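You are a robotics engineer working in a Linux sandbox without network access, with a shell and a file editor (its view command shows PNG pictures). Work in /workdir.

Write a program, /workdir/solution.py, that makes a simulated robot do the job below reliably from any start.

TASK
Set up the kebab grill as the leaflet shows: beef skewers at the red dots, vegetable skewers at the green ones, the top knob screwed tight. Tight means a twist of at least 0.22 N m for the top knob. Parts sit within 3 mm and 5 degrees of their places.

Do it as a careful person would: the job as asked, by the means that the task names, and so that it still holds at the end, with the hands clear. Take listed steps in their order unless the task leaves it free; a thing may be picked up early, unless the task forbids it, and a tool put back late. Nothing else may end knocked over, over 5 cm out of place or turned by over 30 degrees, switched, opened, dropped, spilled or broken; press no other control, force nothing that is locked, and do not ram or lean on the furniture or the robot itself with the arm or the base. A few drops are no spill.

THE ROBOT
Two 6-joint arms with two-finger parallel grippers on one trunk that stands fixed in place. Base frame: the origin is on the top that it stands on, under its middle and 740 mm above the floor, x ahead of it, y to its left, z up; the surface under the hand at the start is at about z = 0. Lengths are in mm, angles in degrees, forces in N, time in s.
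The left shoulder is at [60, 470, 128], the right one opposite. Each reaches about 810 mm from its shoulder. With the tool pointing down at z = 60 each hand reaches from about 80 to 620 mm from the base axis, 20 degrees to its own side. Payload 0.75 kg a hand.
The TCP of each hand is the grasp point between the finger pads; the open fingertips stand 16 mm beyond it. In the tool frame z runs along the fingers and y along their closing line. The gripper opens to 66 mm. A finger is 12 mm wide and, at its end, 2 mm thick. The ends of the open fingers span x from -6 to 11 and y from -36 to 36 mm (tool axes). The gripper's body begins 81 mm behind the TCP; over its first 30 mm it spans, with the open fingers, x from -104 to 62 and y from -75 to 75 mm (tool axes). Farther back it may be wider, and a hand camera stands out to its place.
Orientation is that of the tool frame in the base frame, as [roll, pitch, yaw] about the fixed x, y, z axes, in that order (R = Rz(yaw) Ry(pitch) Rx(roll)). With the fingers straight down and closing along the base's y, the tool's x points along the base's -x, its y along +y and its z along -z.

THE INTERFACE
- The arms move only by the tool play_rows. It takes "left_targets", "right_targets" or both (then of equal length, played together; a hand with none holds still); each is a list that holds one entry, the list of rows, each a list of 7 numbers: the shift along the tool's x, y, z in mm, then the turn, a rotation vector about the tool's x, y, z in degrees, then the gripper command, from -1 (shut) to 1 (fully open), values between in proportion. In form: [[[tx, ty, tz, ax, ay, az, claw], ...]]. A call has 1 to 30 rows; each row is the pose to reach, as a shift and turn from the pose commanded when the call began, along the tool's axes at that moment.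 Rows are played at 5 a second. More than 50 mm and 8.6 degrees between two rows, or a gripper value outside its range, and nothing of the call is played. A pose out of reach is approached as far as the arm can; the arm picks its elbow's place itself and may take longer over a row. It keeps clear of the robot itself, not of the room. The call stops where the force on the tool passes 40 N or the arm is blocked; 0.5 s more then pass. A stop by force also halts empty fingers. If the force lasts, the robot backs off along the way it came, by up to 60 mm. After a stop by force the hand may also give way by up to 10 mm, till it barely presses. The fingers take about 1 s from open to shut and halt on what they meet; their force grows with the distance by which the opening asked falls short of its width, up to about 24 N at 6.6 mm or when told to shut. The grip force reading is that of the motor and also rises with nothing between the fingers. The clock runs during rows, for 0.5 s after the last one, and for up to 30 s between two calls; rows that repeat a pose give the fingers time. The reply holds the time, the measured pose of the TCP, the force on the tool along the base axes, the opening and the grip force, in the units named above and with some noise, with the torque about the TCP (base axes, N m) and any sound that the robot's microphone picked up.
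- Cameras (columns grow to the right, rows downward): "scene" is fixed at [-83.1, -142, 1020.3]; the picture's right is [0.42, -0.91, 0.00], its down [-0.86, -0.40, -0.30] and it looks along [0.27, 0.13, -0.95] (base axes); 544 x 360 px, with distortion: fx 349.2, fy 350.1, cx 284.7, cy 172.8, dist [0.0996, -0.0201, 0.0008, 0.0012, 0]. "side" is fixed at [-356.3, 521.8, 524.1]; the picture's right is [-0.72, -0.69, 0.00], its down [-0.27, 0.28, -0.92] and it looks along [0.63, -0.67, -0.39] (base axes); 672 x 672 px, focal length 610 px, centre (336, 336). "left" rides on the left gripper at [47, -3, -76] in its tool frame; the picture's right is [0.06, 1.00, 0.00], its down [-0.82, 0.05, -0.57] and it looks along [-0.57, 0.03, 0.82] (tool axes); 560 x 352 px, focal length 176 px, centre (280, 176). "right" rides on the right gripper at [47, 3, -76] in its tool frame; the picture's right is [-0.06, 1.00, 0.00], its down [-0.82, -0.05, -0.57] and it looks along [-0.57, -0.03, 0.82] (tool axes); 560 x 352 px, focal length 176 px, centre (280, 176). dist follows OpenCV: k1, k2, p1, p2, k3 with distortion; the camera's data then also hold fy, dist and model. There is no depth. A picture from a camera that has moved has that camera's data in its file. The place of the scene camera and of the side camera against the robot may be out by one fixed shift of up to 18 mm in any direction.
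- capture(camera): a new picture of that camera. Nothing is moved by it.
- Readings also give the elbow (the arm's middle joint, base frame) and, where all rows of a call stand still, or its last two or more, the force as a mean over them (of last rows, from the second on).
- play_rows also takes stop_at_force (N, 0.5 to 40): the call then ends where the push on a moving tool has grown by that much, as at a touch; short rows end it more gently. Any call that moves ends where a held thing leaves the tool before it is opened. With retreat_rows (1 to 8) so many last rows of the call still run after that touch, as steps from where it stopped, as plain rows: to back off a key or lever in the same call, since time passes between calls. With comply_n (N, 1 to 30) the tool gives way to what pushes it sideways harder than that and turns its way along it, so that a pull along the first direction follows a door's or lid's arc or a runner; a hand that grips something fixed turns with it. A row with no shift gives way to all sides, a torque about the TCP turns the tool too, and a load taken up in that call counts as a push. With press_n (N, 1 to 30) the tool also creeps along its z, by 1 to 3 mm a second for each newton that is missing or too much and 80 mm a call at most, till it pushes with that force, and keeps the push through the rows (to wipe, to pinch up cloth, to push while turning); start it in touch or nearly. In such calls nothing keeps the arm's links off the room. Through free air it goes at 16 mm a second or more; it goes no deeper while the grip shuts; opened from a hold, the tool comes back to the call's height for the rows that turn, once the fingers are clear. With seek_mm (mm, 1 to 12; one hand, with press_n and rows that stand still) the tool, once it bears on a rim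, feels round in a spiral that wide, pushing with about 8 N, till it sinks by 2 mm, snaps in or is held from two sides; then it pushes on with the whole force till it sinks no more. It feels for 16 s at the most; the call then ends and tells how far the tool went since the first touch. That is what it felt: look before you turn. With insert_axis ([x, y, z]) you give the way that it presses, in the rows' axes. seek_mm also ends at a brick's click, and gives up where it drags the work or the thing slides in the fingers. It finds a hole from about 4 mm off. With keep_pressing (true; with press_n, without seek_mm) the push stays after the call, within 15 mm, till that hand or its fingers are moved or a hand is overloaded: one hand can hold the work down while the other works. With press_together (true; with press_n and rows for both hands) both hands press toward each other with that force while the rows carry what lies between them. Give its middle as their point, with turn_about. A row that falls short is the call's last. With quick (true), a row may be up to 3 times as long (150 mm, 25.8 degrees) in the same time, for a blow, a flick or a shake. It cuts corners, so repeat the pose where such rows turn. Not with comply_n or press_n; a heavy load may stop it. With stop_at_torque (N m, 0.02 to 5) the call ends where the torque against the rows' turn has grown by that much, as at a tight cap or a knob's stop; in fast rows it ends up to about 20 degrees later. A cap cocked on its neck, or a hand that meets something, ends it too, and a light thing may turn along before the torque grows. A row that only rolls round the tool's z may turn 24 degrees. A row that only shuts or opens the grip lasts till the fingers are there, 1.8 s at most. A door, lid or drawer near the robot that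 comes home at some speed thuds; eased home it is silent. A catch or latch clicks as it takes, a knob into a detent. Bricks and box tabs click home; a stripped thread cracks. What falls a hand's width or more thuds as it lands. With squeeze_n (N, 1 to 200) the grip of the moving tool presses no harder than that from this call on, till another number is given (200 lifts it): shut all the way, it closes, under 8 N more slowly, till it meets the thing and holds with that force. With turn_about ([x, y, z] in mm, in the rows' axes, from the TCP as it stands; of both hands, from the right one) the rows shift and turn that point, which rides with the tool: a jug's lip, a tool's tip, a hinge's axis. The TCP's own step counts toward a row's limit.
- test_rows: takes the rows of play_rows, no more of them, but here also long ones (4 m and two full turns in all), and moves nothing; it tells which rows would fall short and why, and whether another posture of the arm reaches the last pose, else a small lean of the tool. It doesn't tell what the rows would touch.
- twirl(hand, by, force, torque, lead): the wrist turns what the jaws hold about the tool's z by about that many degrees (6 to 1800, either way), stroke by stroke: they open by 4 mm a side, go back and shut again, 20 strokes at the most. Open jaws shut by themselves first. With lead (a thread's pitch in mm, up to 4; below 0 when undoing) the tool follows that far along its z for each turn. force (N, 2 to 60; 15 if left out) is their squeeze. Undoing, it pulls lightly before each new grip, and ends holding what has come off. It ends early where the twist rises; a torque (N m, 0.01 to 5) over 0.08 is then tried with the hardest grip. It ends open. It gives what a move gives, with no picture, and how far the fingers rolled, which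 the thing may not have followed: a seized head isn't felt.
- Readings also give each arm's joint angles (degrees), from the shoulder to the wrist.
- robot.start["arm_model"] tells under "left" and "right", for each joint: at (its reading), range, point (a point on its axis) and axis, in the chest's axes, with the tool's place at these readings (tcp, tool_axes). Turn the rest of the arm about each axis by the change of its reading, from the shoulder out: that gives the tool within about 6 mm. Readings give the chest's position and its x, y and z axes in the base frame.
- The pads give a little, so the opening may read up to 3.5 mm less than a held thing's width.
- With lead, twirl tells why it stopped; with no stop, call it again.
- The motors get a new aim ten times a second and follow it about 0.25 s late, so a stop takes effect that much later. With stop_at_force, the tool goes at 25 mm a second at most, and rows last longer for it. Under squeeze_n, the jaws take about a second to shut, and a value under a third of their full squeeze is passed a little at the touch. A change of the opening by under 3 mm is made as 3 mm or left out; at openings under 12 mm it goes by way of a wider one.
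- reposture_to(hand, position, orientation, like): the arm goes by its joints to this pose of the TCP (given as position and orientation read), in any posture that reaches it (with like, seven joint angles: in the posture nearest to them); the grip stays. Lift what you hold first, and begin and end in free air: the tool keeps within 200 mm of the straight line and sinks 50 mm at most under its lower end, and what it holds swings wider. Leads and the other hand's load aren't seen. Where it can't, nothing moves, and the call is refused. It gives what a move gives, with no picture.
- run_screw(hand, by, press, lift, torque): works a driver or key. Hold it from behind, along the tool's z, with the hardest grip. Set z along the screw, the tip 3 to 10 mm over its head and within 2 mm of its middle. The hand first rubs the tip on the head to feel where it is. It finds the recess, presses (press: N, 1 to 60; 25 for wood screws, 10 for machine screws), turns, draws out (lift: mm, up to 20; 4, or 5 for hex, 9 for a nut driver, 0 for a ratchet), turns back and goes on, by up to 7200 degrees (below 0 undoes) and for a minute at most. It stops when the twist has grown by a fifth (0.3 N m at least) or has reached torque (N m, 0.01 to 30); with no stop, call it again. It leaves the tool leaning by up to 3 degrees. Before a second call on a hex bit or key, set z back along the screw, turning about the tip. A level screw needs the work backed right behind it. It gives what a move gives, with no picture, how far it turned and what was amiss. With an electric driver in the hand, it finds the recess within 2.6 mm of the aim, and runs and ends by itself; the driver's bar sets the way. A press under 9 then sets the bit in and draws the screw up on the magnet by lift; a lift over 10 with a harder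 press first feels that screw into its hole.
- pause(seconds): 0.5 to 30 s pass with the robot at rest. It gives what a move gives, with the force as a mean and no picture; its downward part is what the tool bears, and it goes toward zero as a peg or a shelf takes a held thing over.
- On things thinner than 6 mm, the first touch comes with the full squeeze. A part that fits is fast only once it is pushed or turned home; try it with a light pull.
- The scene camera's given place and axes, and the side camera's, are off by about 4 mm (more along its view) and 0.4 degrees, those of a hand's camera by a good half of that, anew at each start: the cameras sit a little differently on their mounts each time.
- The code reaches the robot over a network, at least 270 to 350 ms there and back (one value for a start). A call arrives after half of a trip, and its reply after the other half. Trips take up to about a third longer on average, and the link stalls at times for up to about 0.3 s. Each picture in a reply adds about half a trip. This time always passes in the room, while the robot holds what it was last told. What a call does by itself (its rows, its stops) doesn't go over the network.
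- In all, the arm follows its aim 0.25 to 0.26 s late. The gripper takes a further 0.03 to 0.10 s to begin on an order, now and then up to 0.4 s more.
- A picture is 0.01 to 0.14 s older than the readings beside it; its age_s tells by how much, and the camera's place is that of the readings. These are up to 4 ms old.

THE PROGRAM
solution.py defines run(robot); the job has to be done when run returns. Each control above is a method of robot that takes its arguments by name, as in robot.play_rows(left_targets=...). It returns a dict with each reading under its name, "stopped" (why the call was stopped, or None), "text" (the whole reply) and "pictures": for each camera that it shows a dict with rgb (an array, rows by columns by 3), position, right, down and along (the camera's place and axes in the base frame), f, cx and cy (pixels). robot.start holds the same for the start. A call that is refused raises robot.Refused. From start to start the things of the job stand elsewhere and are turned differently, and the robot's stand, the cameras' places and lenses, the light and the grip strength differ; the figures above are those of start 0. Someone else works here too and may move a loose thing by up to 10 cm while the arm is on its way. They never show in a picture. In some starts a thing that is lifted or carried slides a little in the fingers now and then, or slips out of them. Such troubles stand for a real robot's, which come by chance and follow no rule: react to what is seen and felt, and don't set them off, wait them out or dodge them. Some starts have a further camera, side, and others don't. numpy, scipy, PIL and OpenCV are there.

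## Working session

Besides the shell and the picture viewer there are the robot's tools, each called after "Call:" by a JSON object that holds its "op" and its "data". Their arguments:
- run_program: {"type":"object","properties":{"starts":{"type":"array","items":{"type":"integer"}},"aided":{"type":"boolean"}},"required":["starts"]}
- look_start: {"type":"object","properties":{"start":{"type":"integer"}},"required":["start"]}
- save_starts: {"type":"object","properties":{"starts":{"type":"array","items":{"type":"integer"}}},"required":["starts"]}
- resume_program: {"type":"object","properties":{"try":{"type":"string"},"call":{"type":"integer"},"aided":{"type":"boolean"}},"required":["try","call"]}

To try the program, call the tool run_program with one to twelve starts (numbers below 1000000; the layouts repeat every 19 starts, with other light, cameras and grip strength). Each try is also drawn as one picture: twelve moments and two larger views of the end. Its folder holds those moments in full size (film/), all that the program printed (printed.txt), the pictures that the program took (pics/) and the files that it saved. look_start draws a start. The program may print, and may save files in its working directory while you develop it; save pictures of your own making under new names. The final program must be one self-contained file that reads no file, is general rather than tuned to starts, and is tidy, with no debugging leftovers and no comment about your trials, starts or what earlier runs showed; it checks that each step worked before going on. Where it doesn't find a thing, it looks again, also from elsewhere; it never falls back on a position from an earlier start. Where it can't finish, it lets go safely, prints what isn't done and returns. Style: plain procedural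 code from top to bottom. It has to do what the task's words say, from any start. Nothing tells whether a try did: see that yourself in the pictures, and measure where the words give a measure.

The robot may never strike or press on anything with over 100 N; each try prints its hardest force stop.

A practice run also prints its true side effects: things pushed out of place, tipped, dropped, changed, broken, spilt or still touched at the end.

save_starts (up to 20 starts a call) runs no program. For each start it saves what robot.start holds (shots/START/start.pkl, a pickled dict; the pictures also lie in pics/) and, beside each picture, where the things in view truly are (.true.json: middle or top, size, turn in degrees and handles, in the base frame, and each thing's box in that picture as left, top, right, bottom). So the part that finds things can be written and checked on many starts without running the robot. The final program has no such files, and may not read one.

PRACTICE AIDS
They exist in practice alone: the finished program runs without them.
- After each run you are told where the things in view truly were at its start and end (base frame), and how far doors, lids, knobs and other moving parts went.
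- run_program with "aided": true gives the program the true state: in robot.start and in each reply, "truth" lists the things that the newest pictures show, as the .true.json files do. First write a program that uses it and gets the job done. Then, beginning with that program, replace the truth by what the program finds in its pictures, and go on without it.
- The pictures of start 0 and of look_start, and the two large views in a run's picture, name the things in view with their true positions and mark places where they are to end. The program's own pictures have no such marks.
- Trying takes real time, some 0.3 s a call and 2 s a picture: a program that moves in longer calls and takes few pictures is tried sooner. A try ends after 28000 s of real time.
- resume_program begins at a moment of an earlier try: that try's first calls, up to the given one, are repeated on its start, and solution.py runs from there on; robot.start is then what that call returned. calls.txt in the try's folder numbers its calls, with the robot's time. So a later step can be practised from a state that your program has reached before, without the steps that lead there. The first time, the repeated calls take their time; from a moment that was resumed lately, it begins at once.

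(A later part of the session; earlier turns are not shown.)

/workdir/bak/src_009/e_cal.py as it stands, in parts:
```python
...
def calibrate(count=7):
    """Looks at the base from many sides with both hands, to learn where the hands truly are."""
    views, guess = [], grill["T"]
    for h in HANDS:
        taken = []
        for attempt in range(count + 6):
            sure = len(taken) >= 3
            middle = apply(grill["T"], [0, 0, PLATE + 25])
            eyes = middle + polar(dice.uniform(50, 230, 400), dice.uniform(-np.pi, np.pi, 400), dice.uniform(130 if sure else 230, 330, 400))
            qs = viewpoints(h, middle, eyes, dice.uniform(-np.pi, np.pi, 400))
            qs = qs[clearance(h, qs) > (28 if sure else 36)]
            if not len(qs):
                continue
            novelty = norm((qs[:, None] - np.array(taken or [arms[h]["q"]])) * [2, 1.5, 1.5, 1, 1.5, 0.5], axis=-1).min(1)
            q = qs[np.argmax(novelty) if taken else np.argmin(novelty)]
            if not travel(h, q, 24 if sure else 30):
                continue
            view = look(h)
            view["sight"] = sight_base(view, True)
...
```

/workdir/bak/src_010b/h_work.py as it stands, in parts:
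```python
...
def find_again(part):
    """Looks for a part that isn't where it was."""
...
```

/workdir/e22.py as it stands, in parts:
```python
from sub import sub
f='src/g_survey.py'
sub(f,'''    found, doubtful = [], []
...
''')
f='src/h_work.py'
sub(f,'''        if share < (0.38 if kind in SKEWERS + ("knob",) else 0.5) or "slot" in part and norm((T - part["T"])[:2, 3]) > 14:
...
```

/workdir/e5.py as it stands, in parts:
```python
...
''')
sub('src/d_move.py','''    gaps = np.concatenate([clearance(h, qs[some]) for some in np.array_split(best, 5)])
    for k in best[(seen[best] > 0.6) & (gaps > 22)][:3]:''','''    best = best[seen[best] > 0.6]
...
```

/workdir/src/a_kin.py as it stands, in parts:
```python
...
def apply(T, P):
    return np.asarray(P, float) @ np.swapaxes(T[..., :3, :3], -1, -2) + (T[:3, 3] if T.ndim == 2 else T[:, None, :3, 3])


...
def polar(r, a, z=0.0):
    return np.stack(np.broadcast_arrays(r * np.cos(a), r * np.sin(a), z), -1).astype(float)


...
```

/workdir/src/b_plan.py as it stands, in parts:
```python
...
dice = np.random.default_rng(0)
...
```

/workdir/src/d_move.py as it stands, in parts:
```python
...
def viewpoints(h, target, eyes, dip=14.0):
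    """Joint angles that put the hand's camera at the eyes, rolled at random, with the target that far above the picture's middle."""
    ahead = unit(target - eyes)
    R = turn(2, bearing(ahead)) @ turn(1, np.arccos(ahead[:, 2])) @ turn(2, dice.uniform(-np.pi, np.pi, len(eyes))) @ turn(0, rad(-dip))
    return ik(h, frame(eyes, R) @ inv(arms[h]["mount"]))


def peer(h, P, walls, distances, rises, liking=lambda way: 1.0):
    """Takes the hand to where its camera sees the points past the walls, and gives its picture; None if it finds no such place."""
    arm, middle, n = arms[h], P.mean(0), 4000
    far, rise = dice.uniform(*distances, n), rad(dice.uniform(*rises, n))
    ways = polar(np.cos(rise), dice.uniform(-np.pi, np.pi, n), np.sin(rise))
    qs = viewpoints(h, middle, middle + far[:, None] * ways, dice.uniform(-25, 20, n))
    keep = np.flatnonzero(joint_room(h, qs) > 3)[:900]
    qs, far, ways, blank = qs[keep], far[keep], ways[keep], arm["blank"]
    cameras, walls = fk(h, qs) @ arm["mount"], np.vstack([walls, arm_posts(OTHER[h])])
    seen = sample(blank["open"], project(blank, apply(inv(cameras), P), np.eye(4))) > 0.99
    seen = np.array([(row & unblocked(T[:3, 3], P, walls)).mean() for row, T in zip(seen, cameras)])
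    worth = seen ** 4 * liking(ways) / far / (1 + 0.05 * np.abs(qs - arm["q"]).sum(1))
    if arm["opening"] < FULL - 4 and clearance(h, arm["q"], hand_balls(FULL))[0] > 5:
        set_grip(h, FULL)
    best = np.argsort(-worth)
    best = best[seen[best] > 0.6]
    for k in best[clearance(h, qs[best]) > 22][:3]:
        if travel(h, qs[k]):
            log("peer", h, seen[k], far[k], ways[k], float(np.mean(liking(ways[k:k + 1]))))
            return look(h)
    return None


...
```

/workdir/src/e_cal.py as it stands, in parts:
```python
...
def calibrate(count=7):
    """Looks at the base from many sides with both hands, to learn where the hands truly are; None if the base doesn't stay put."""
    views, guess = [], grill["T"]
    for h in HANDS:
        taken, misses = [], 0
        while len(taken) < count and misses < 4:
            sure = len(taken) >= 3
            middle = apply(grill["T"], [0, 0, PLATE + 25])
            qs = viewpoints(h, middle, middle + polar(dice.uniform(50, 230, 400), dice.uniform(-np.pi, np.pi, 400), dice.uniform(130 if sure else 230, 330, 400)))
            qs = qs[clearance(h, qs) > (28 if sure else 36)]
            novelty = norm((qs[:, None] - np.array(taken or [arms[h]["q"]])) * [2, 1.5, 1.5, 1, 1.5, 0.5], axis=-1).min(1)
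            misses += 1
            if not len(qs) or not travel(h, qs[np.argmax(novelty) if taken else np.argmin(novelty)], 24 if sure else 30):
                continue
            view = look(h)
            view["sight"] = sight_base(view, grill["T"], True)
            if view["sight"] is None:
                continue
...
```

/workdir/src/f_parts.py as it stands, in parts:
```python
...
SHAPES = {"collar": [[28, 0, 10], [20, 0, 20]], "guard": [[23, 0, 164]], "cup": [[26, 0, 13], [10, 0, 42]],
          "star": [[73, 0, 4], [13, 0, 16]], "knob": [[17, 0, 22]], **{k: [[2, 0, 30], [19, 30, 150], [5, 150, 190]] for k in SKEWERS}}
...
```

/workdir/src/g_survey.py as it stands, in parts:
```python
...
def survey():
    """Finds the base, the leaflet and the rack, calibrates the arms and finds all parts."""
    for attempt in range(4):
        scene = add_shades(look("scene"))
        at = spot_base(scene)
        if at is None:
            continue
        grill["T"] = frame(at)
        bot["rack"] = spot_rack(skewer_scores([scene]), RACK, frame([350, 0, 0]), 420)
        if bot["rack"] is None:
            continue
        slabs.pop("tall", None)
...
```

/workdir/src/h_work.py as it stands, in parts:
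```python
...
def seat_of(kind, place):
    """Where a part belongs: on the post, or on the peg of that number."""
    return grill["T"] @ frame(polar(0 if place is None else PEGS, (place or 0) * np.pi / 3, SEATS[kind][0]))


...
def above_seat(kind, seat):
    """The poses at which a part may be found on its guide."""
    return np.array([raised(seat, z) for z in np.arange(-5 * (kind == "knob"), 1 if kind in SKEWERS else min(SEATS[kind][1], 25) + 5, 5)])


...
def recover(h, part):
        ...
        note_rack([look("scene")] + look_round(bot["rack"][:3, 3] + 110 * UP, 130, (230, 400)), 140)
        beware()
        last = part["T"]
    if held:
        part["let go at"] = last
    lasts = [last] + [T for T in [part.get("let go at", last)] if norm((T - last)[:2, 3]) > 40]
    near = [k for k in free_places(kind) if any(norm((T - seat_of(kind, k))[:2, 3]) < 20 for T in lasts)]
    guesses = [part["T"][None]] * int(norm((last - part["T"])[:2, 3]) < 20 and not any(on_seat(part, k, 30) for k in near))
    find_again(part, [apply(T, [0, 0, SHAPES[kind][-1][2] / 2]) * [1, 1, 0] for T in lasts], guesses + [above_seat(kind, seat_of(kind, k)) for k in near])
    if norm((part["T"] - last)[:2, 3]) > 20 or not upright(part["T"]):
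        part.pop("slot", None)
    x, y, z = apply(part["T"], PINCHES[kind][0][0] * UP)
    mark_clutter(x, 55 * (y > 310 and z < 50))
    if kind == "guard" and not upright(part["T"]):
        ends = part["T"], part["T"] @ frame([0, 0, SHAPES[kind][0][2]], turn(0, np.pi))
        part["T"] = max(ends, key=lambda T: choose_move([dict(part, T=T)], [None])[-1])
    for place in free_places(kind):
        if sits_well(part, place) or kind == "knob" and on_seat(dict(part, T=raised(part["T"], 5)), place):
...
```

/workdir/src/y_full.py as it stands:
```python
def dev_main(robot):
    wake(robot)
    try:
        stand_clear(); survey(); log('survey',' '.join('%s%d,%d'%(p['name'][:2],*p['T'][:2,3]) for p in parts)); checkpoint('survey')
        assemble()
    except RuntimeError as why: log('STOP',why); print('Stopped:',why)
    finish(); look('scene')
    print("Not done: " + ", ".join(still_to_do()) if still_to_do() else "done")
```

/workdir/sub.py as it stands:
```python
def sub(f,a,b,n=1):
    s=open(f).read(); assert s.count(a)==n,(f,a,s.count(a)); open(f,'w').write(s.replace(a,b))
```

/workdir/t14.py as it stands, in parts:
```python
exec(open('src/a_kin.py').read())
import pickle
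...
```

```bash
cd /workdir && cat > strip.py <<'EOF'
import re, glob, ast, sys
head = open('src/0_head.txt').read() if glob.glob('src/0_head.txt') else ''
src = head + ''.join(open(f).read() for f in sorted(glob.glob('src/[a-h]_*.py')))
out = ''.join(l for l in src.splitlines(True) if not re.match(r'\s*(log|checkpoint)\(', l))
tree = ast.parse(out)
open(sys.argv[1], 'w').write(out)
# leftovers
loads = {n.id for n in ast.walk(tree) if isinstance(n, ast.Name) and isinstance(n.ctx, ast.Load)}
for n in tree.body:
    if isinstance(n, ast.FunctionDef) and n.name not in loads: print('unused function', n.name)
    if isinstance(n, ast.Assign):
        for m in ast.walk(n):
            if isinstance(m, ast.Name) and isinstance(m.ctx, ast.Store) and m.id not in loads: print('unused global', m.id)
import builtins
glob_names = {m.id for n in tree.body if not isinstance(n, ast.FunctionDef) for m in ast.walk(n) if isinstance(m, ast.Name) and isinstance(m.ctx, ast.Store)}
glob_names |= {n.name for n in tree.body if isinstance(n, ast.FunctionDef)} | {(a.asname or a.name) for n in tree.body if isinstance(n, (ast.Import, ast.ImportFrom)) for a in n.names} | set(dir(builtins))
for f in tree.body:
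    if isinstance(f, ast.FunctionDef):
        st = {m.id for m in ast.walk(f) if isinstance(m, ast.Name) and isinstance(m.ctx, ast.Store)}
        ar = {a.arg for m in ast.walk(f) if isinstance(m, ast.arguments) for a in m.args + m.kwonlyargs + [x for x in (m.vararg, m.kwarg) if x]}
        ar |= {m.name for m in ast.walk(f) if isinstance(m, ast.ExceptHandler) and m.name} | {m.name for m in ast.walk(f) if isinstance(m, ast.FunctionDef) and m is not f}
        ld = {m.id for m in ast.walk(f) if isinstance(m, ast.Name) and isinstance(m.ctx, ast.Load)}
        u = (st | ar) - ld - {'_'}
        if u: print('unused in', f.name, u)
        u = ld - st - ar - glob_names
        if u: print('UNDEFINED in', f.name, u)
print(len(out.splitlines()), 'lines; longest', max(map(len, out.splitlines())), '; >150:', sum(len(l) > 150 for l in out.splitlines()))
EOF
python strip.py /tmp/final.py; awk 'length>150{print FILENAME": "FNR": "length}' /tmp/final.py; grep -n '"tools"\|"first scene"\|"reply"\|\.update(kind\|"sure"' /tmp/final.py | head -20; grep -n "^\s*#\|  # " /tmp/final.py
```

```text
unused function run
unused in peer {'way'}
unused in survey {'attempt'}
2247 lines; longest 162 ; >150: 2
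/tmp/final.py: 772: 162
/tmp/final.py: 2140: 154
459:    bot["reply"] = reply
520:    arms[h]["sure"] = True
588:    if not arm["sure"] or norm(miss_at(h, (0, 0, 0))) > 10:
620:    view["tools"] = {h: arms[h]["T"] for h in HANDS}
730:    note_reply(bot["reply"])
1255:    bot["first scene"] = scene["rgb"]
1303:        change = logs - cv2.GaussianBlur(np.log(bot["first scene"] + 20), (0, 0), 0.8)
1657:        return view["tools"][h] @ inv(G) @ pinch @ frame(polar(0, pitch, z), turn(1, pitch)) @ inv(pinch)
1666:    return inv(swung(fine[np.argmax(rod)] if bare and rod.max() > 40 else pitch[k], z[k] * (abs(z[k]) > 5))) @ view["tools"][h]
2005:        twists.append(bot["reply"][h + "_moment"][2])
7:# ---------------------------------------------------------------- geometry and kinematics
114:# ---------------------------------------------------------------- clearance and path planning
117:posts = {}      # name -> upright cylinders as rows of x, y, radius, foot, top
118:slabs = {}      # name -> (frame, half sizes) of a box
286:# ---------------------------------------------------------------- pictures and edge fitting
445:# ---------------------------------------------------------------- moving
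681:# ---------------------------------------------------------------- the base, and setting the arms right against it
801:# ---------------------------------------------------------------- the parts and how they look
994:# ---------------------------------------------------------------- survey of the table from above
1273:# ---------------------------------------------------------------- looking for a part that is lost
1275:# tilts at which a part can come to rest, each with the height of its foot's middle
1428:# ---------------------------------------------------------------- choosing grasps
1430:# height of the fingers' lowest corner on the part, how far they reach past its axis, its width, room to open, tilts by preference
1435:# where to pinch a part that is only to be put elsewhere: height, width, room to open, least and widest angle from its axis
1439:# height of the part's foot on the grill, how far above that it meets its guide, how far above it comes in, how far above it counts as home
1442:# how much better it is to have the camera above the fingers than under them
1445:# The star's hub has eight sides and turns in the fingers unless they lie on two of them, as at every third of these azimuths.
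1527:# ---------------------------------------------------------------- taking and carrying
1676:# ---------------------------------------------------------------- setting parts on the grill
1678:# The skewers are all left leaning the same way round the post. The star is turned to meet them, and then back to right them.
1681:# how far aside the foot of a long part is aimed at each try, and at what angle from the way in which its place is least sure
1973:# ---------------------------------------------------------------- screwing the knob down
2055:# ---------------------------------------------------------------- after a trouble
2162:# ---------------------------------------------------------------- the job
2184:    # An unseen guard is tall enough to be in the arms' way, so it is looked for before all else.
```

```bash
cd /workdir && cat > e23.py <<'EOF'
from sub import sub
sub('src/d_move.py','liking=lambda way: 1.0','liking=lambda _: 1.0')
sub('src/g_survey.py','''    for attempt in range(4):
        scene = add_shades''','''    for _ in range(4):
        scene = add_shades''')
sub('src/e_cal.py','''            qs = viewpoints(h, middle, middle + polar(dice.uniform(50, 230, 400), dice.uniform(-np.pi, np.pi, 400), dice.uniform(130 if sure else 230, 330, 400)))
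''','''            eyes = middle + polar(dice.uniform(50, 230, 400), dice.uniform(-np.pi, np.pi, 400), dice.uniform(130 if sure else 230, 330, 400))
            qs = viewpoints(h, middle, eyes)
''')
sub('src/h_work.py','''    find_again(part, [apply(T, [0, 0, SHAPES[kind][-1][2] / 2]) * [1, 1, 0] for T in lasts], guesses + [above_seat(kind, seat_of(kind, k)) for k in near])
''','''    guesses += [above_seat(kind, seat_of(kind, k)) for k in near]
    find_again(part, [apply(T, [0, 0, SHAPES[kind][-1][2] / 2]) * [1, 1, 0] for T in lasts], guesses)
''')
s=open('src/a_kin.py').read()
open('src/a_kin.py','w').write('''"""Sets up the kebab grill: collar, guard, six cups, beef skewers at the red dots, vegetable skewers at the green ones, star and knob.

Both arms are first calibrated on hand pictures of the grill's base. Each part is then found by fitting its edges to pictures,
measured again in the fingers, set on by feel and checked where it sits. A part that was moved or has fallen is looked for anew.
"""
'''+s)
EOF
python e23.py && python strip.py /tmp/final.py && ./mk.sh src/x_dev.py src/y_full.py && rm -rf bak/src_022 && cp -r src bak/src_022 && df -h /workdir | tail -1
```

```text
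unused function run
2254 lines; longest 149 ; >150: 0
2336 solution.py
/dev/vda        252G  6.6G   75G   9% /
```

Call:
{"op": "run_program", "data": {"starts": [1012,1013,1014,1015,1016,1017,1018,1019,1020,1021,1022,1023]}}

```text
start 1012: the program ran to its end; ended at 1437 s after 603 calls; force stops 0; side effects: none; picture: runs/022_start1012/film.png
truly, at the start (base frame, mm): kebab grill base middle [273.0, -16.0, 127.0], turned -94.0 degrees; heater collar middle [452.0, -255.0, 10.0], turned -86.0 degrees; heater guard middle [456.0, -38.0, 82.0], turned 142.0 degrees; drip cup middle [202.0, -194.0, 21.0], turned 65.0 degrees; beef skewer middle [316.0, 215.0, 107.0], turned -62.0 degrees; drip cup middle [174.0, -292.0, 21.0], turned 10.0 degrees; vegetable skewer middle [345.0, 160.0, 107.0], turned -62.0 degrees; drip cup middle [290.0, -184.0, 21.0], turned -98.0 degrees; beef skewer middle [399.0, 189.0, 107.0], turned -62.0 degrees; drip cup middle [318.0, -268.0, 21.0], turned -103.0 degrees; vegetable skewer middle [371.0, 244.0, 107.0], turned -62.0 degrees; drip cup middle [378.0, -173.0, 21.0], turned -99.0 degrees; beef skewer middle [426.0, 273.0, 107.0], turned -62.0 degrees; drip cup middle [246.0, -275.0, 21.0], turned -91.0 degrees; vegetable skewer middle [454.0, 218.0, 107.0], turned -62.0 degrees; top star middle [604.0, 172.0, 8.0], turned 64.0 degrees
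truly, at the end (base frame, mm): kebab grill base middle [273.0, -15.0, 127.0], turned -94.0 degrees; heater collar middle [274.0, -16.0, 55.0], turned -112.0 degrees; heater guard middle [273.0, -16.0, 139.0], turned 130.0 degrees; drip cup middle [306.0, 35.0, 66.0], turned -12.0 degrees; beef skewer middle [304.0, 37.0, 155.0], turned -71.0 degrees; drip cup middle [299.0, -69.0, 66.0], turned -51.0 degrees; vegetable skewer middle [245.0, 37.0, 155.0], turned -78.0 degrees; drip cup middle [333.0, -19.0, 66.0], turned -126.0 degrees; beef skewer middle [214.0, -13.0, 155.0], turned -94.0 degrees; drip cup middle [247.0, 38.0, 66.0], turned 5.0 degrees; vegetable skewer middle [242.0, -66.0, 155.0], turned -88.0 degrees; drip cup middle [213.0, -12.0, 66.0], turned 53.0 degrees; beef skewer middle [302.0, -68.0, 155.0], turned -17.0 degrees; drip cup middle [239.0, -65.0, 66.0], turned 58.0 degrees; vegetable skewer middle [332.0, -17.0, 155.0], turned -108.0 degrees; top star middle [273.0, -15.0, 230.0], turned 27.0 degrees
done
real 3295 cpu 77+1 MB 439

start 1013: the program ran to its end; ended at 1508 s after 654 calls; force stops 0; side effects: none; picture: runs/022_start1013/film.png
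truly, at the start (base frame, mm): kebab grill base middle [238.0, 12.0, 127.0], turned -67.0 degrees; heater collar middle [480.0, -215.0, 10.0], turned -90.0 degrees; heater guard middle [493.0, -16.0, 82.0], turned 40.0 degrees; drip cup middle [126.0, -256.0, 21.0], turned -46.0 degrees; beef skewer middle [210.0, 255.0, 107.0], turned -71.0 degrees; drip cup middle [409.0, -351.0, 21.0], turned 89.0 degrees; vegetable skewer middle [230.0, 197.0, 107.0], turned -71.0 degrees; drip cup middle [260.0, -203.0, 21.0], turned -116.0 degrees; beef skewer middle [289.0, 217.0, 107.0], turned -71.0 degrees; drip cup middle [219.0, -289.0, 21.0], turned 5.0 degrees; vegetable skewer middle [269.0, 276.0, 107.0], turned -71.0 degrees; drip cup middle [369.0, -183.0, 21.0], turned -116.0 degrees; beef skewer middle [327.0, 296.0, 107.0], turned -71.0 degrees; drip cup middle [344.0, -276.0, 21.0], turned 7.0 degrees; vegetable skewer middle [348.0, 238.0, 107.0], turned -71.0 degrees; top star middle [563.0, 196.0, 8.0], turned 11.0 degrees
truly, at the end (base frame, mm): kebab grill base middle [238.0, 12.0, 127.0], turned -67.0 degrees; heater collar middle [238.0, 11.0, 55.0], turned 25.0 degrees; heater guard middle [238.0, 10.0, 139.0], turned 49.0 degrees; drip cup middle [245.0, 72.0, 66.0], turned -127.0 degrees; beef skewer middle [288.0, -24.0, 155.0], turned -108.0 degrees; drip cup middle [286.0, -24.0, 66.0], turned 24.0 degrees; vegetable skewer middle [232.0, -46.0, 155.0], turned -126.0 degrees; drip cup middle [182.0, -12.0, 66.0], turned 64.0 degrees; beef skewer middle [182.0, -13.0, 155.0], turned -78.0 degrees; drip cup middle [293.0, 36.0, 66.0], turned -61.0 degrees; vegetable skewer middle [187.0, 48.0, 155.0], turned -115.0 degrees; drip cup middle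 [231.0, -48.0, 66.0], turned 143.0 degrees; beef skewer middle [243.0, 71.0, 155.0], turned -79.0 degrees; drip cup middle [189.0, 48.0, 66.0], turned 136.0 degrees; vegetable skewer middle [291.0, 37.0, 155.0], turned -74.0 degrees; top star middle [238.0, 12.0, 230.0], turned -67.0 degrees
done
real 3336 cpu 82+1 MB 438

start 1014: the program ran to its end; ended at 959 s after 431 calls; force stops 0; side effects: none; picture: runs/022_start1014/film.png
truly, at the start (base frame, mm): kebab grill base middle [310.0, 40.0, 127.0], turned -90.0 degrees; heater collar middle [290.0, -339.0, 10.0], turned -53.0 degrees; heater guard middle [442.0, 299.0, 82.0], turned -63.0 degrees; drip cup middle [117.0, -117.0, 21.0], turned -73.0 degrees; beef skewer middle [211.0, 311.0, 107.0], turned -97.0 degrees; drip cup middle [205.0, -116.0, 21.0], turned -91.0 degrees; vegetable skewer middle [204.0, 250.0, 107.0], turned -97.0 degrees; drip cup middle [109.0, 29.0, 21.0], turned 163.0 degrees; beef skewer middle [265.0, 242.0, 107.0], turned -97.0 degrees; drip cup middle [312.0, -242.0, 21.0], turned -156.0 degrees; vegetable skewer middle [273.0, 304.0, 107.0], turned -97.0 degrees; drip cup middle [378.0, -141.0, 21.0], turned -111.0 degrees; beef skewer middle [334.0, 297.0, 107.0], turned -97.0 degrees; drip cup middle [406.0, -305.0, 21.0], turned 108.0 degrees; vegetable skewer middle [327.0, 235.0, 107.0], turned -97.0 degrees; top star middle [500.0, 135.0, 8.0], turned -90.0 degrees
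truly, at the end (base frame, mm): kebab grill base middle [310.0, 40.0, 127.0], turned -90.0 degrees; heater collar middle [310.0, 40.0, 55.0], turned 109.0 degrees; heater guard middle [309.0, 41.0, 139.0], turned -159.0 degrees; drip cup middle [370.0, 40.0, 66.0], turned -111.0 degrees; beef skewer middle [207.0, 316.0, 107.0], turned -104.0 degrees; drip cup middle [281.0, 92.0, 66.0], turned -59.0 degrees; vegetable skewer middle [204.0, 250.0, 107.0], turned -97.0 degrees; drip cup middle [339.0, 92.0, 66.0], turned -117.0 degrees; beef skewer middle [197.0, 279.0, 25.0], turned -109.0 degrees; drip cup middle [281.0, -12.0, 66.0], turned 70.0 degrees; vegetable skewer middle [273.0, 308.0, 107.0], turned -96.0 degrees; drip cup middle [250.0, 41.0, 66.0], turned -113.0 degrees; beef skewer middle [342.0, -11.0, 155.0], turned -26.0 degrees; drip cup middle [339.0, -12.0, 66.0], turned 1.0 degrees; vegetable skewer middle [327.0, 235.0, 107.0], turned -97.0 degrees; top star middle [500.0, 135.0, 8.0], turned -90.0 degrees
Trying again: the cup isn't where it was
Trying again: the beef skewer doesn't go on
Trying again: there is no room to put the beef skewer down
Trying again: there is no room to put the beef skewer down
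Trying again: there is no room to put the beef skewer down
Trying again: there is no room to put the beef skewer down
Trying again: there is no room to put the beef skewer down
Trying again: there is no room to put the beef skewer down
Trying again: there is no room to put the beef skewer down
Trying again: there is no room to put the beef skewer down
Trying again: there is no room to put the beef skewer down
Trying again: there is no room to put the beef skewer down
Trying again: there is no room to put the beef skewer down
Trying again: there is no room to put the beef skewer down
Trying again: there is no room to put the beef skewer down
Trying again: there is no room to put the beef skewer down
Trying again: there is no room to put the beef skewer down
Trying again: there is no room to put the beef skewer down
Trying again: there is no room to put the beef skewer down
Trying again: there is no room to put the beef skewer down
Trying again: there is no room to put the beef skewer down
While clearing up: there is no room to put the beef skewer down
Not done: beef skewer, beef skewer, vegetable skewer, vegetable skewer, vegetable skewer, star, knob, tightening
real 1594 cpu 75+1 MB 439

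start 1015: the program ran to its end; ended at 1326 s after 586 calls; force stops 0; side effects: none; picture: runs/022_start1015/film.png
truly, at the start (base frame, mm): kebab grill base middle [248.0, 83.0, 127.0], turned -97.0 degrees; heater collar middle [406.0, -207.0, 10.0], turned -102.0 degrees; heater guard middle [432.0, 15.0, 82.0], turned -5.0 degrees; drip cup middle [212.0, -200.0, 21.0], turned -9.0 degrees; beef skewer middle [232.0, 303.0, 107.0], turned -82.0 degrees; drip cup middle [4.0, -106.0, 21.0], turned -95.0 degrees; vegetable skewer middle [240.0, 241.0, 107.0], turned -82.0 degrees; drip cup middle [103.0, -118.0, 21.0], turned -83.0 degrees; beef skewer middle [301.0, 250.0, 107.0], turned -82.0 degrees; drip cup middle [171.0, -314.0, 21.0], turned 31.0 degrees; vegetable skewer middle [293.0, 311.0, 107.0], turned -82.0 degrees; drip cup middle [409.0, -122.0, 21.0], turned -67.0 degrees; beef skewer middle [354.0, 320.0, 107.0], turned -82.0 degrees; drip cup middle [297.0, -258.0, 21.0], turned -46.0 degrees; vegetable skewer middle [363.0, 258.0, 107.0], turned -82.0 degrees; top star middle [536.0, 169.0, 8.0], turned -21.0 degrees
truly, at the end (base frame, mm): kebab grill base middle [248.0, 83.0, 127.0], turned -97.0 degrees; heater collar middle [248.0, 84.0, 55.0], turned -102.0 degrees; heater guard middle [248.0, 85.0, 139.0], turned -42.0 degrees; drip cup middle [223.0, 138.0, 66.0], turned 20.0 degrees; beef skewer middle [187.0, 89.0, 155.0], turned -21.0 degrees; drip cup middle [211.0, 35.0, 66.0], turned -123.0 degrees; vegetable skewer middle [212.0, 34.0, 155.0], turned -98.0 degrees; drip cup middle [283.0, 132.0, 66.0], turned -108.0 degrees; beef skewer middle [272.0, 28.0, 155.0], turned -59.0 degrees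; drip cup middle [308.0, 76.0, 66.0], turned -71.0 degrees; vegetable skewer middle [222.0, 137.0, 155.0], turned -159.0 degrees; drip cup middle [270.0, 28.0, 66.0], turned -60.0 degrees; beef skewer middle [281.0, 130.0, 155.0], turned -89.0 degrees; drip cup middle [188.0, 91.0, 66.0], turned 95.0 degrees; vegetable skewer middle [306.0, 77.0, 155.0], turned -105.0 degrees; top star middle [247.0, 83.0, 230.0], turned -38.0 degrees
done
real 2804 cpu 72+1 MB 439

start 1016: the program ran to its end; ended at 1499 s after 614 calls; force stops 0; side effects: none; picture: runs/022_start1016/film.png
truly, at the start (base frame, mm): kebab grill base middle [289.0, 22.0, 127.0], turned -76.0 degrees; heater collar middle [174.0, -372.0, 10.0], turned 105.0 degrees; heater guard middle [469.0, -67.0, 82.0], turned -32.0 degrees; drip cup middle [136.0, -150.0, 21.0], turned 179.0 degrees; beef skewer middle [276.0, 251.0, 107.0], turned -92.0 degrees; drip cup middle [444.0, -381.0, 21.0], turned 137.0 degrees; vegetable skewer middle [274.0, 189.0, 107.0], turned -92.0 degrees; drip cup middle [427.0, -265.0, 21.0], turned -142.0 degrees; beef skewer middle [336.0, 186.0, 107.0], turned -92.0 degrees; drip cup middle [190.0, -247.0, 21.0], turned -134.0 degrees; vegetable skewer middle [338.0, 248.0, 107.0], turned -92.0 degrees; drip cup middle [298.0, -159.0, 21.0], turned -66.0 degrees; beef skewer middle [400.0, 246.0, 107.0], turned -92.0 degrees; drip cup middle [325.0, -268.0, 21.0], turned 61.0 degrees; vegetable skewer middle [398.0, 184.0, 107.0], turned -92.0 degrees; top star middle [580.0, 189.0, 8.0], turned 139.0 degrees
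truly, at the end (base frame, mm): kebab grill base middle [289.0, 22.0, 127.0], turned -76.0 degrees; heater collar middle [289.0, 21.0, 55.0], turned -90.0 degrees; heater guard middle [288.0, 21.0, 139.0], turned 2.0 degrees; drip cup middle [306.0, 80.0, 66.0], turned 99.0 degrees; beef skewer middle [332.0, -20.0, 155.0], turned -96.0 degrees; drip cup middle [231.0, 7.0, 66.0], turned -116.0 degrees; vegetable skewer middle [247.0, 63.0, 155.0], turned -57.0 degrees; drip cup middle [273.0, -36.0, 66.0], turned 15.0 degrees; beef skewer middle [230.0, 6.0, 155.0], turned -151.0 degrees; drip cup middle [247.0, 65.0, 66.0], turned -30.0 degrees; vegetable skewer middle [274.0, -34.0, 155.0], turned -37.0 degrees; drip cup middle [347.0, 36.0, 66.0], turned 178.0 degrees; beef skewer middle [304.0, 81.0, 155.0], turned -91.0 degrees; drip cup middle [331.0, -22.0, 66.0], turned -45.0 degrees; vegetable skewer middle [348.0, 38.0, 155.0], turned -166.0 degrees; top star middle [289.0, 23.0, 230.0], turned 103.0 degrees
done
real 3179 cpu 84+1 MB 439

start 1017: the program ran to its end; ended at 1425 s after 607 calls; force stops 0; side effects: none; picture: runs/022_start1017/film.png
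truly, at the start (base frame, mm): kebab grill base middle [245.0, 89.0, 127.0], turned -13.0 degrees; heater collar middle [421.0, -227.0, 10.0], turned -10.0 degrees; heater guard middle [361.0, -98.0, 82.0], turned -91.0 degrees; drip cup middle [124.0, -99.0, 21.0], turned 14.0 degrees; beef skewer middle [225.0, 319.0, 107.0], turned -88.0 degrees; drip cup middle [243.0, -270.0, 21.0], turned 23.0 degrees; vegetable skewer middle [227.0, 257.0, 107.0], turned -88.0 degrees; drip cup middle [339.0, -255.0, 21.0], turned -118.0 degrees; beef skewer middle [289.0, 259.0, 107.0], turned -88.0 degrees; drip cup middle [212.0, -109.0, 21.0], turned -102.0 degrees; vegetable skewer middle [287.0, 321.0, 107.0], turned -88.0 degrees; drip cup middle [77.0, -269.0, 21.0], turned -7.0 degrees; beef skewer middle [349.0, 323.0, 107.0], turned -88.0 degrees; drip cup middle [319.0, -175.0, 21.0], turned 94.0 degrees; vegetable skewer middle [351.0, 261.0, 107.0], turned -88.0 degrees; top star middle [542.0, 222.0, 8.0], turned 164.0 degrees
truly, at the end (base frame, mm): kebab grill base middle [245.0, 89.0, 127.0], turned -13.0 degrees; heater collar middle [245.0, 88.0, 55.0], turned -8.0 degrees; heater guard middle [244.0, 89.0, 139.0], turned -126.0 degrees; drip cup middle [303.0, 107.0, 66.0], turned 18.0 degrees; beef skewer middle [232.0, 32.0, 155.0], turned -172.0 degrees; drip cup middle [231.0, 31.0, 66.0], turned -71.0 degrees; vegetable skewer middle [187.0, 70.0, 155.0], turned -116.0 degrees; drip cup middle [187.0, 71.0, 66.0], turned 18.0 degrees; beef skewer middle [200.0, 129.0, 155.0], turned -121.0 degrees; drip cup middle [259.0, 148.0, 66.0], turned -72.0 degrees; vegetable skewer middle [258.0, 148.0, 155.0], turned 162.0 degrees; drip cup middle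 [289.0, 48.0, 66.0], turned -134.0 degrees; beef skewer middle [302.0, 108.0, 155.0], turned -90.0 degrees; drip cup middle [201.0, 130.0, 66.0], turned 145.0 degrees; vegetable skewer middle [290.0, 47.0, 155.0], turned -77.0 degrees; top star middle [245.0, 89.0, 230.0], turned 105.0 degrees
done
real 3019 cpu 73+2 MB 439

start 1018: the program ran to its end; ended at 1553 s after 638 calls; force stops 0; side effects: none; picture: runs/022_start1018/film.png
truly, at the start (base frame, mm): kebab grill base middle [280.0, 12.0, 127.0], turned -83.0 degrees; heater collar middle [481.0, -182.0, 10.0], turned -87.0 degrees; heater guard middle [477.0, 11.0, 82.0], turned -92.0 degrees; drip cup middle [408.0, -182.0, 21.0], turned 91.0 degrees; beef skewer middle [286.0, 323.0, 107.0], turned -93.0 degrees; drip cup middle [118.0, -172.0, 21.0], turned 137.0 degrees; vegetable skewer middle [282.0, 261.0, 107.0], turned -93.0 degrees; drip cup middle [204.0, 209.0, 21.0], turned 12.0 degrees; beef skewer middle [344.0, 258.0, 107.0], turned -93.0 degrees; drip cup middle [308.0, -231.0, 21.0], turned 146.0 degrees; vegetable skewer middle [348.0, 320.0, 107.0], turned -93.0 degrees; drip cup middle [316.0, -328.0, 21.0], turned 11.0 degrees; beef skewer middle [409.0, 316.0, 107.0], turned -93.0 degrees; drip cup middle [142.0, -309.0, 21.0], turned -132.0 degrees; vegetable skewer middle [406.0, 254.0, 107.0], turned -93.0 degrees; top star middle [553.0, 167.0, 8.0], turned -114.0 degrees
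truly, at the end (base frame, mm): kebab grill base middle [280.0, 12.0, 127.0], turned -83.0 degrees; heater collar middle [280.0, 11.0, 55.0], turned -25.0 degrees; heater guard middle [280.0, 10.0, 139.0], turned -80.0 degrees; drip cup middle [315.0, -36.0, 66.0], turned -22.0 degrees; beef skewer middle [303.0, 70.0, 155.0], turned -118.0 degrees; drip cup middle [339.0, 20.0, 66.0], turned 94.0 degrees; vegetable skewer middle [339.0, 22.0, 155.0], turned 161.0 degrees; drip cup middle [303.0, 68.0, 66.0], turned 130.0 degrees; beef skewer middle [221.0, 3.0, 155.0], turned -135.0 degrees; drip cup middle [256.0, -43.0, 66.0], turned 45.0 degrees; vegetable skewer middle [244.0, 58.0, 155.0], turned -157.0 degrees; drip cup middle [243.0, 60.0, 66.0], turned 140.0 degrees; beef skewer middle [318.0, -36.0, 155.0], turned -146.0 degrees; drip cup middle [220.0, 4.0, 66.0], turned 4.0 degrees; vegetable skewer middle [258.0, -44.0, 155.0], turned -163.0 degrees; top star middle [280.0, 12.0, 230.0], turned -144.0 degrees
Trying again: the cup isn't where it was
done
real 3354 cpu 88+1 MB 439

start 1019: the program ran to its end; ended at 1403 s after 594 calls; force stops 0; side effects: none; picture: runs/022_start1019/film.png
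truly, at the start (base frame, mm): kebab grill base middle [310.0, -10.0, 127.0], turned -90.0 degrees; heater collar middle [452.0, -262.0, 10.0], turned -44.0 degrees; heater guard middle [580.0, 194.0, 82.0], turned -126.0 degrees; drip cup middle [216.0, -212.0, 21.0], turned -111.0 degrees; beef skewer middle [221.0, 270.0, 107.0], turned -102.0 degrees; drip cup middle [327.0, -277.0, 21.0], turned 165.0 degrees; vegetable skewer middle [208.0, 209.0, 107.0], turned -102.0 degrees; drip cup middle [291.0, -171.0, 21.0], turned 1.0 degrees; beef skewer middle [269.0, 197.0, 107.0], turned -102.0 degrees; drip cup middle [42.0, -184.0, 21.0], turned -64.0 degrees; vegetable skewer middle [282.0, 257.0, 107.0], turned -102.0 degrees; drip cup middle [157.0, -81.0, 21.0], turned -154.0 degrees; beef skewer middle [342.0, 244.0, 107.0], turned -102.0 degrees; drip cup middle [225.0, -374.0, 21.0], turned 157.0 degrees; vegetable skewer middle [330.0, 184.0, 107.0], turned -102.0 degrees; top star middle [511.0, 77.0, 8.0], turned -89.0 degrees
truly, at the end (base frame, mm): kebab grill base middle [310.0, -10.0, 127.0], turned -90.0 degrees; heater collar middle [310.0, -11.0, 55.0], turned -34.0 degrees; heater guard middle [311.0, -11.0, 139.0], turned 176.0 degrees; drip cup middle [371.0, -9.0, 66.0], turned 171.0 degrees; beef skewer middle [339.0, 42.0, 155.0], turned -22.0 degrees; drip cup middle [281.0, 42.0, 66.0], turned -54.0 degrees; vegetable skewer middle [280.0, 41.0, 155.0], turned -48.0 degrees; drip cup middle [280.0, -61.0, 66.0], turned -60.0 degrees; beef skewer middle [248.0, -11.0, 155.0], turned -143.0 degrees; drip cup middle [340.0, 41.0, 66.0], turned -94.0 degrees; vegetable skewer middle [369.0, -9.0, 155.0], turned -38.0 degrees; drip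 cup middle [250.0, -9.0, 66.0], turned -118.0 degrees; beef skewer middle [341.0, -61.0, 155.0], turned -43.0 degrees; drip cup middle [339.0, -62.0, 66.0], turned 113.0 degrees; vegetable skewer middle [281.0, -63.0, 155.0], turned 176.0 degrees; top star middle [310.0, -10.0, 230.0], turned -151.0 degrees
done
real 2980 cpu 73+2 MB 439

start 1020: the program ran to its end; ended at 1464 s after 629 calls; force stops 0; side effects: none; picture: runs/022_start1020/film.png
truly, at the start (base frame, mm): kebab grill base middle [316.0, 28.0, 127.0], turned 180.0 degrees; heater collar middle [474.0, -73.0, 10.0], turned -4.0 degrees; heater guard middle [555.0, 60.0, 82.0], turned -125.0 degrees; drip cup middle [144.0, -208.0, 21.0], turned -122.0 degrees; beef skewer middle [204.0, 233.0, 107.0], turned -63.0 degrees; drip cup middle [163.0, -308.0, 21.0], turned 19.0 degrees; vegetable skewer middle [232.0, 178.0, 107.0], turned -63.0 degrees; drip cup middle [265.0, -193.0, 21.0], turned 104.0 degrees; beef skewer middle [287.0, 206.0, 107.0], turned -63.0 degrees; drip cup middle [102.0, -16.0, 21.0], turned 135.0 degrees; vegetable skewer middle [259.0, 261.0, 107.0], turned -63.0 degrees; drip cup middle [433.0, -236.0, 21.0], turned 154.0 degrees; beef skewer middle [315.0, 289.0, 107.0], turned -63.0 degrees; drip cup middle [250.0, -313.0, 21.0], turned -116.0 degrees; vegetable skewer middle [343.0, 234.0, 107.0], turned -63.0 degrees; top star middle [549.0, 226.0, 8.0], turned -5.0 degrees
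truly, at the end (base frame, mm): kebab grill base middle [316.0, 28.0, 127.0], turned 180.0 degrees; heater collar middle [317.0, 27.0, 55.0], turned 51.0 degrees; heater guard middle [317.0, 28.0, 139.0], turned -155.0 degrees; drip cup middle [317.0, 88.0, 66.0], turned -166.0 degrees; beef skewer middle [266.0, -5.0, 155.0], turned -98.0 degrees; drip cup middle [265.0, -2.0, 66.0], turned 151.0 degrees; vegetable skewer middle [318.0, -33.0, 155.0], turned -76.0 degrees; drip cup middle [368.0, -2.0, 66.0], turned -32.0 degrees; beef skewer middle [315.0, 86.0, 155.0], turned -73.0 degrees; drip cup middle [368.0, 57.0, 66.0], turned -150.0 degrees; vegetable skewer middle [263.0, 56.0, 155.0], turned 15.0 degrees; drip cup middle [264.0, 59.0, 66.0], turned -88.0 degrees; beef skewer middle [370.0, -2.0, 155.0], turned 2.0 degrees; drip cup middle [316.0, -33.0, 66.0], turned 147.0 degrees; vegetable skewer middle [366.0, 58.0, 155.0], turned -66.0 degrees; top star middle [316.0, 27.0, 230.0], turned -120.0 degrees
Trying again: a move was stopped in row 8 (left hand): the held thing left the tool; the commanded pose is now the measured one
done
real 3158 cpu 74+2 MB 439

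start 1021: the program ran to its end; ended at 1544 s after 642 calls; force stops 0; side effects: none; picture: runs/022_start1021/film.png
truly, at the start (base frame, mm): kebab grill base middle [279.0, 21.0, 127.0], turned -103.0 degrees; heater collar middle [306.0, -158.0, 10.0], turned -9.0 degrees; heater guard middle [419.0, -174.0, 82.0], turned -44.0 degrees; drip cup middle [154.0, -267.0, 21.0], turned -20.0 degrees; beef skewer middle [243.0, 254.0, 107.0], turned -79.0 degrees; drip cup middle [273.0, -255.0, 21.0], turned -26.0 degrees; vegetable skewer middle [254.0, 193.0, 107.0], turned -79.0 degrees; drip cup middle [105.0, -78.0, 21.0], turned 68.0 degrees; beef skewer middle [315.0, 204.0, 107.0], turned -79.0 degrees; drip cup middle [319.0, -365.0, 21.0], turned 51.0 degrees; vegetable skewer middle [304.0, 265.0, 107.0], turned -79.0 degrees; drip cup middle [444.0, -262.0, 21.0], turned 30.0 degrees; beef skewer middle [365.0, 276.0, 107.0], turned -79.0 degrees; drip cup middle [460.0, -37.0, 21.0], turned 171.0 degrees; vegetable skewer middle [376.0, 215.0, 107.0], turned -79.0 degrees; top star middle [521.0, 170.0, 8.0], turned 106.0 degrees
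truly, at the end (base frame, mm): kebab grill base middle [279.0, 21.0, 127.0], turned -103.0 degrees; heater collar middle [279.0, 21.0, 55.0], turned 19.0 degrees; heater guard middle [278.0, 21.0, 139.0], turned -72.0 degrees; drip cup middle [238.0, -23.0, 66.0], turned 109.0 degrees; beef skewer middle [219.0, 32.0, 155.0], turned -107.0 degrees; drip cup middle [221.0, 35.0, 66.0], turned 109.0 degrees; vegetable skewer middle [260.0, 76.0, 155.0], turned -128.0 degrees; drip cup middle [261.0, 79.0, 66.0], turned -105.0 degrees; beef skewer middle [299.0, -38.0, 155.0], turned -73.0 degrees; drip cup middle [296.0, -36.0, 66.0], turned -14.0 degrees; vegetable skewer middle [240.0, -25.0, 155.0], turned -24.0 degrees; drip cup middle [337.0, 8.0, 66.0], turned -73.0 degrees; beef skewer middle [317.0, 65.0, 155.0], turned -75.0 degrees; drip cup middle [319.0, 65.0, 66.0], turned 76.0 degrees; vegetable skewer middle [339.0, 8.0, 155.0], turned -120.0 degrees; top star middle [279.0, 20.0, 230.0], turned 77.0 degrees
Trying again: the cup isn't where it was
done
real 3245 cpu 87+2 MB 439

start 1022: the program ran to its end; ended at 1692 s after 711 calls; force stops 0; side effects: none; picture: runs/022_start1022/film.png
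truly, at the start (base frame, mm): kebab grill base middle [232.0, 80.0, 127.0], turned 173.0 degrees; heater collar middle [396.0, -236.0, 10.0], turned -35.0 degrees; heater guard middle [437.0, 33.0, 82.0], turned 0.0 degrees; drip cup middle [153.0, -137.0, 21.0], turned -99.0 degrees; beef skewer middle [128.0, 337.0, 107.0], turned -85.0 degrees; drip cup middle [43.0, -109.0, 21.0], turned -107.0 degrees; vegetable skewer middle [134.0, 275.0, 107.0], turned -85.0 degrees; drip cup middle [127.0, -249.0, 21.0], turned -18.0 degrees; beef skewer middle [195.0, 281.0, 107.0], turned -85.0 degrees; drip cup middle [237.0, -319.0, 21.0], turned 115.0 degrees; vegetable skewer middle [190.0, 342.0, 107.0], turned -85.0 degrees; drip cup middle [269.0, -82.0, 21.0], turned 9.0 degrees; beef skewer middle [252.0, 348.0, 107.0], turned -85.0 degrees; drip cup middle [212.0, -217.0, 21.0], turned -170.0 degrees; vegetable skewer middle [257.0, 286.0, 107.0], turned -85.0 degrees; top star middle [487.0, 263.0, 8.0], turned -70.0 degrees
truly, at the end (base frame, mm): kebab grill base middle [232.0, 80.0, 127.0], turned 173.0 degrees; heater collar middle [233.0, 80.0, 55.0], turned 85.0 degrees; heater guard middle [234.0, 80.0, 139.0], turned -4.0 degrees; drip cup middle [240.0, 140.0, 66.0], turned -156.0 degrees; beef skewer middle [281.0, 45.0, 155.0], turned -44.0 degrees; drip cup middle [225.0, 20.0, 66.0], turned -156.0 degrees; vegetable skewer middle [287.0, 105.0, 155.0], turned -50.0 degrees; drip cup middle [178.0, 57.0, 66.0], turned 96.0 degrees; beef skewer middle [178.0, 55.0, 155.0], turned -72.0 degrees; drip cup middle [288.0, 103.0, 66.0], turned 37.0 degrees; vegetable skewer middle [186.0, 114.0, 155.0], turned -137.0 degrees; drip cup middle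 [280.0, 44.0, 66.0], turned 23.0 degrees; beef skewer middle [238.0, 139.0, 155.0], turned -100.0 degrees; drip cup middle [184.0, 115.0, 66.0], turned -20.0 degrees; vegetable skewer middle [226.0, 18.0, 155.0], turned -168.0 degrees; top star middle [232.0, 79.0, 230.0], turned -128.0 degrees
Trying again: a move was stopped in row 5 (right hand): the held thing left the tool; the commanded pose is now the measured one
done
real 3649 cpu 96+1 MB 440

start 1023: the program ran to its end; ended at 1970 s after 820 calls; force stops 0; side effects: none; picture: runs/022_start1023/film.png
truly, at the start (base frame, mm): kebab grill base middle [296.0, 19.0, 127.0], turned -97.0 degrees; heater collar middle [408.0, -173.0, 10.0], turned -93.0 degrees; heater guard middle [468.0, -7.0, 82.0], turned -88.0 degrees; drip cup middle [296.0, -159.0, 21.0], turned -130.0 degrees; beef skewer middle [199.0, 250.0, 107.0], turned -95.0 degrees; drip cup middle [180.0, -186.0, 21.0], turned 146.0 degrees; vegetable skewer middle [194.0, 188.0, 107.0], turned -95.0 degrees; drip cup middle [258.0, -284.0, 21.0], turned -45.0 degrees; beef skewer middle [255.0, 182.0, 107.0], turned -95.0 degrees; drip cup middle [165.0, -365.0, 21.0], turned 68.0 degrees; vegetable skewer middle [261.0, 244.0, 107.0], turned -95.0 degrees; drip cup middle [353.0, -264.0, 21.0], turned -105.0 degrees; beef skewer middle [323.0, 239.0, 107.0], turned -95.0 degrees; drip cup middle [342.0, -365.0, 21.0], turned 18.0 degrees; vegetable skewer middle [317.0, 177.0, 107.0], turned -95.0 degrees; top star middle [519.0, 143.0, 8.0], turned -27.0 degrees
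truly, at the end (base frame, mm): kebab grill base middle [296.0, 19.0, 127.0], turned -97.0 degrees; heater collar middle [296.0, 19.0, 55.0], turned -123.0 degrees; heater guard middle [295.0, 19.0, 139.0], turned -83.0 degrees; drip cup middle [259.0, -30.0, 66.0], turned 123.0 degrees; beef skewer middle [331.0, 69.0, 155.0], turned 152.0 degrees; drip cup middle [331.0, 67.0, 66.0], turned 98.0 degrees; vegetable skewer middle [270.0, 73.0, 155.0], turned -126.0 degrees; drip cup middle [355.0, 12.0, 66.0], turned -138.0 degrees; beef skewer middle [235.0, 24.0, 155.0], turned -28.0 degrees; drip cup middle [319.0, -36.0, 66.0], turned -6.0 degrees; vegetable skewer middle [357.0, 13.0, 155.0], turned -40.0 degrees; drip cup middle [236.0, 26.0, 66.0], turned 55.0 degrees; beef skewer middle [321.0, -37.0, 155.0], turned -31.0 degrees; drip cup middle [272.0, 74.0, 66.0], turned 172.0 degrees; vegetable skewer middle [261.0, -29.0, 155.0], turned -17.0 degrees; top star middle [295.0, 18.0, 230.0], turned -37.0 degrees
Trying again: the cup isn't where it was
done
real 4052 cpu 100+2 MB 438
```

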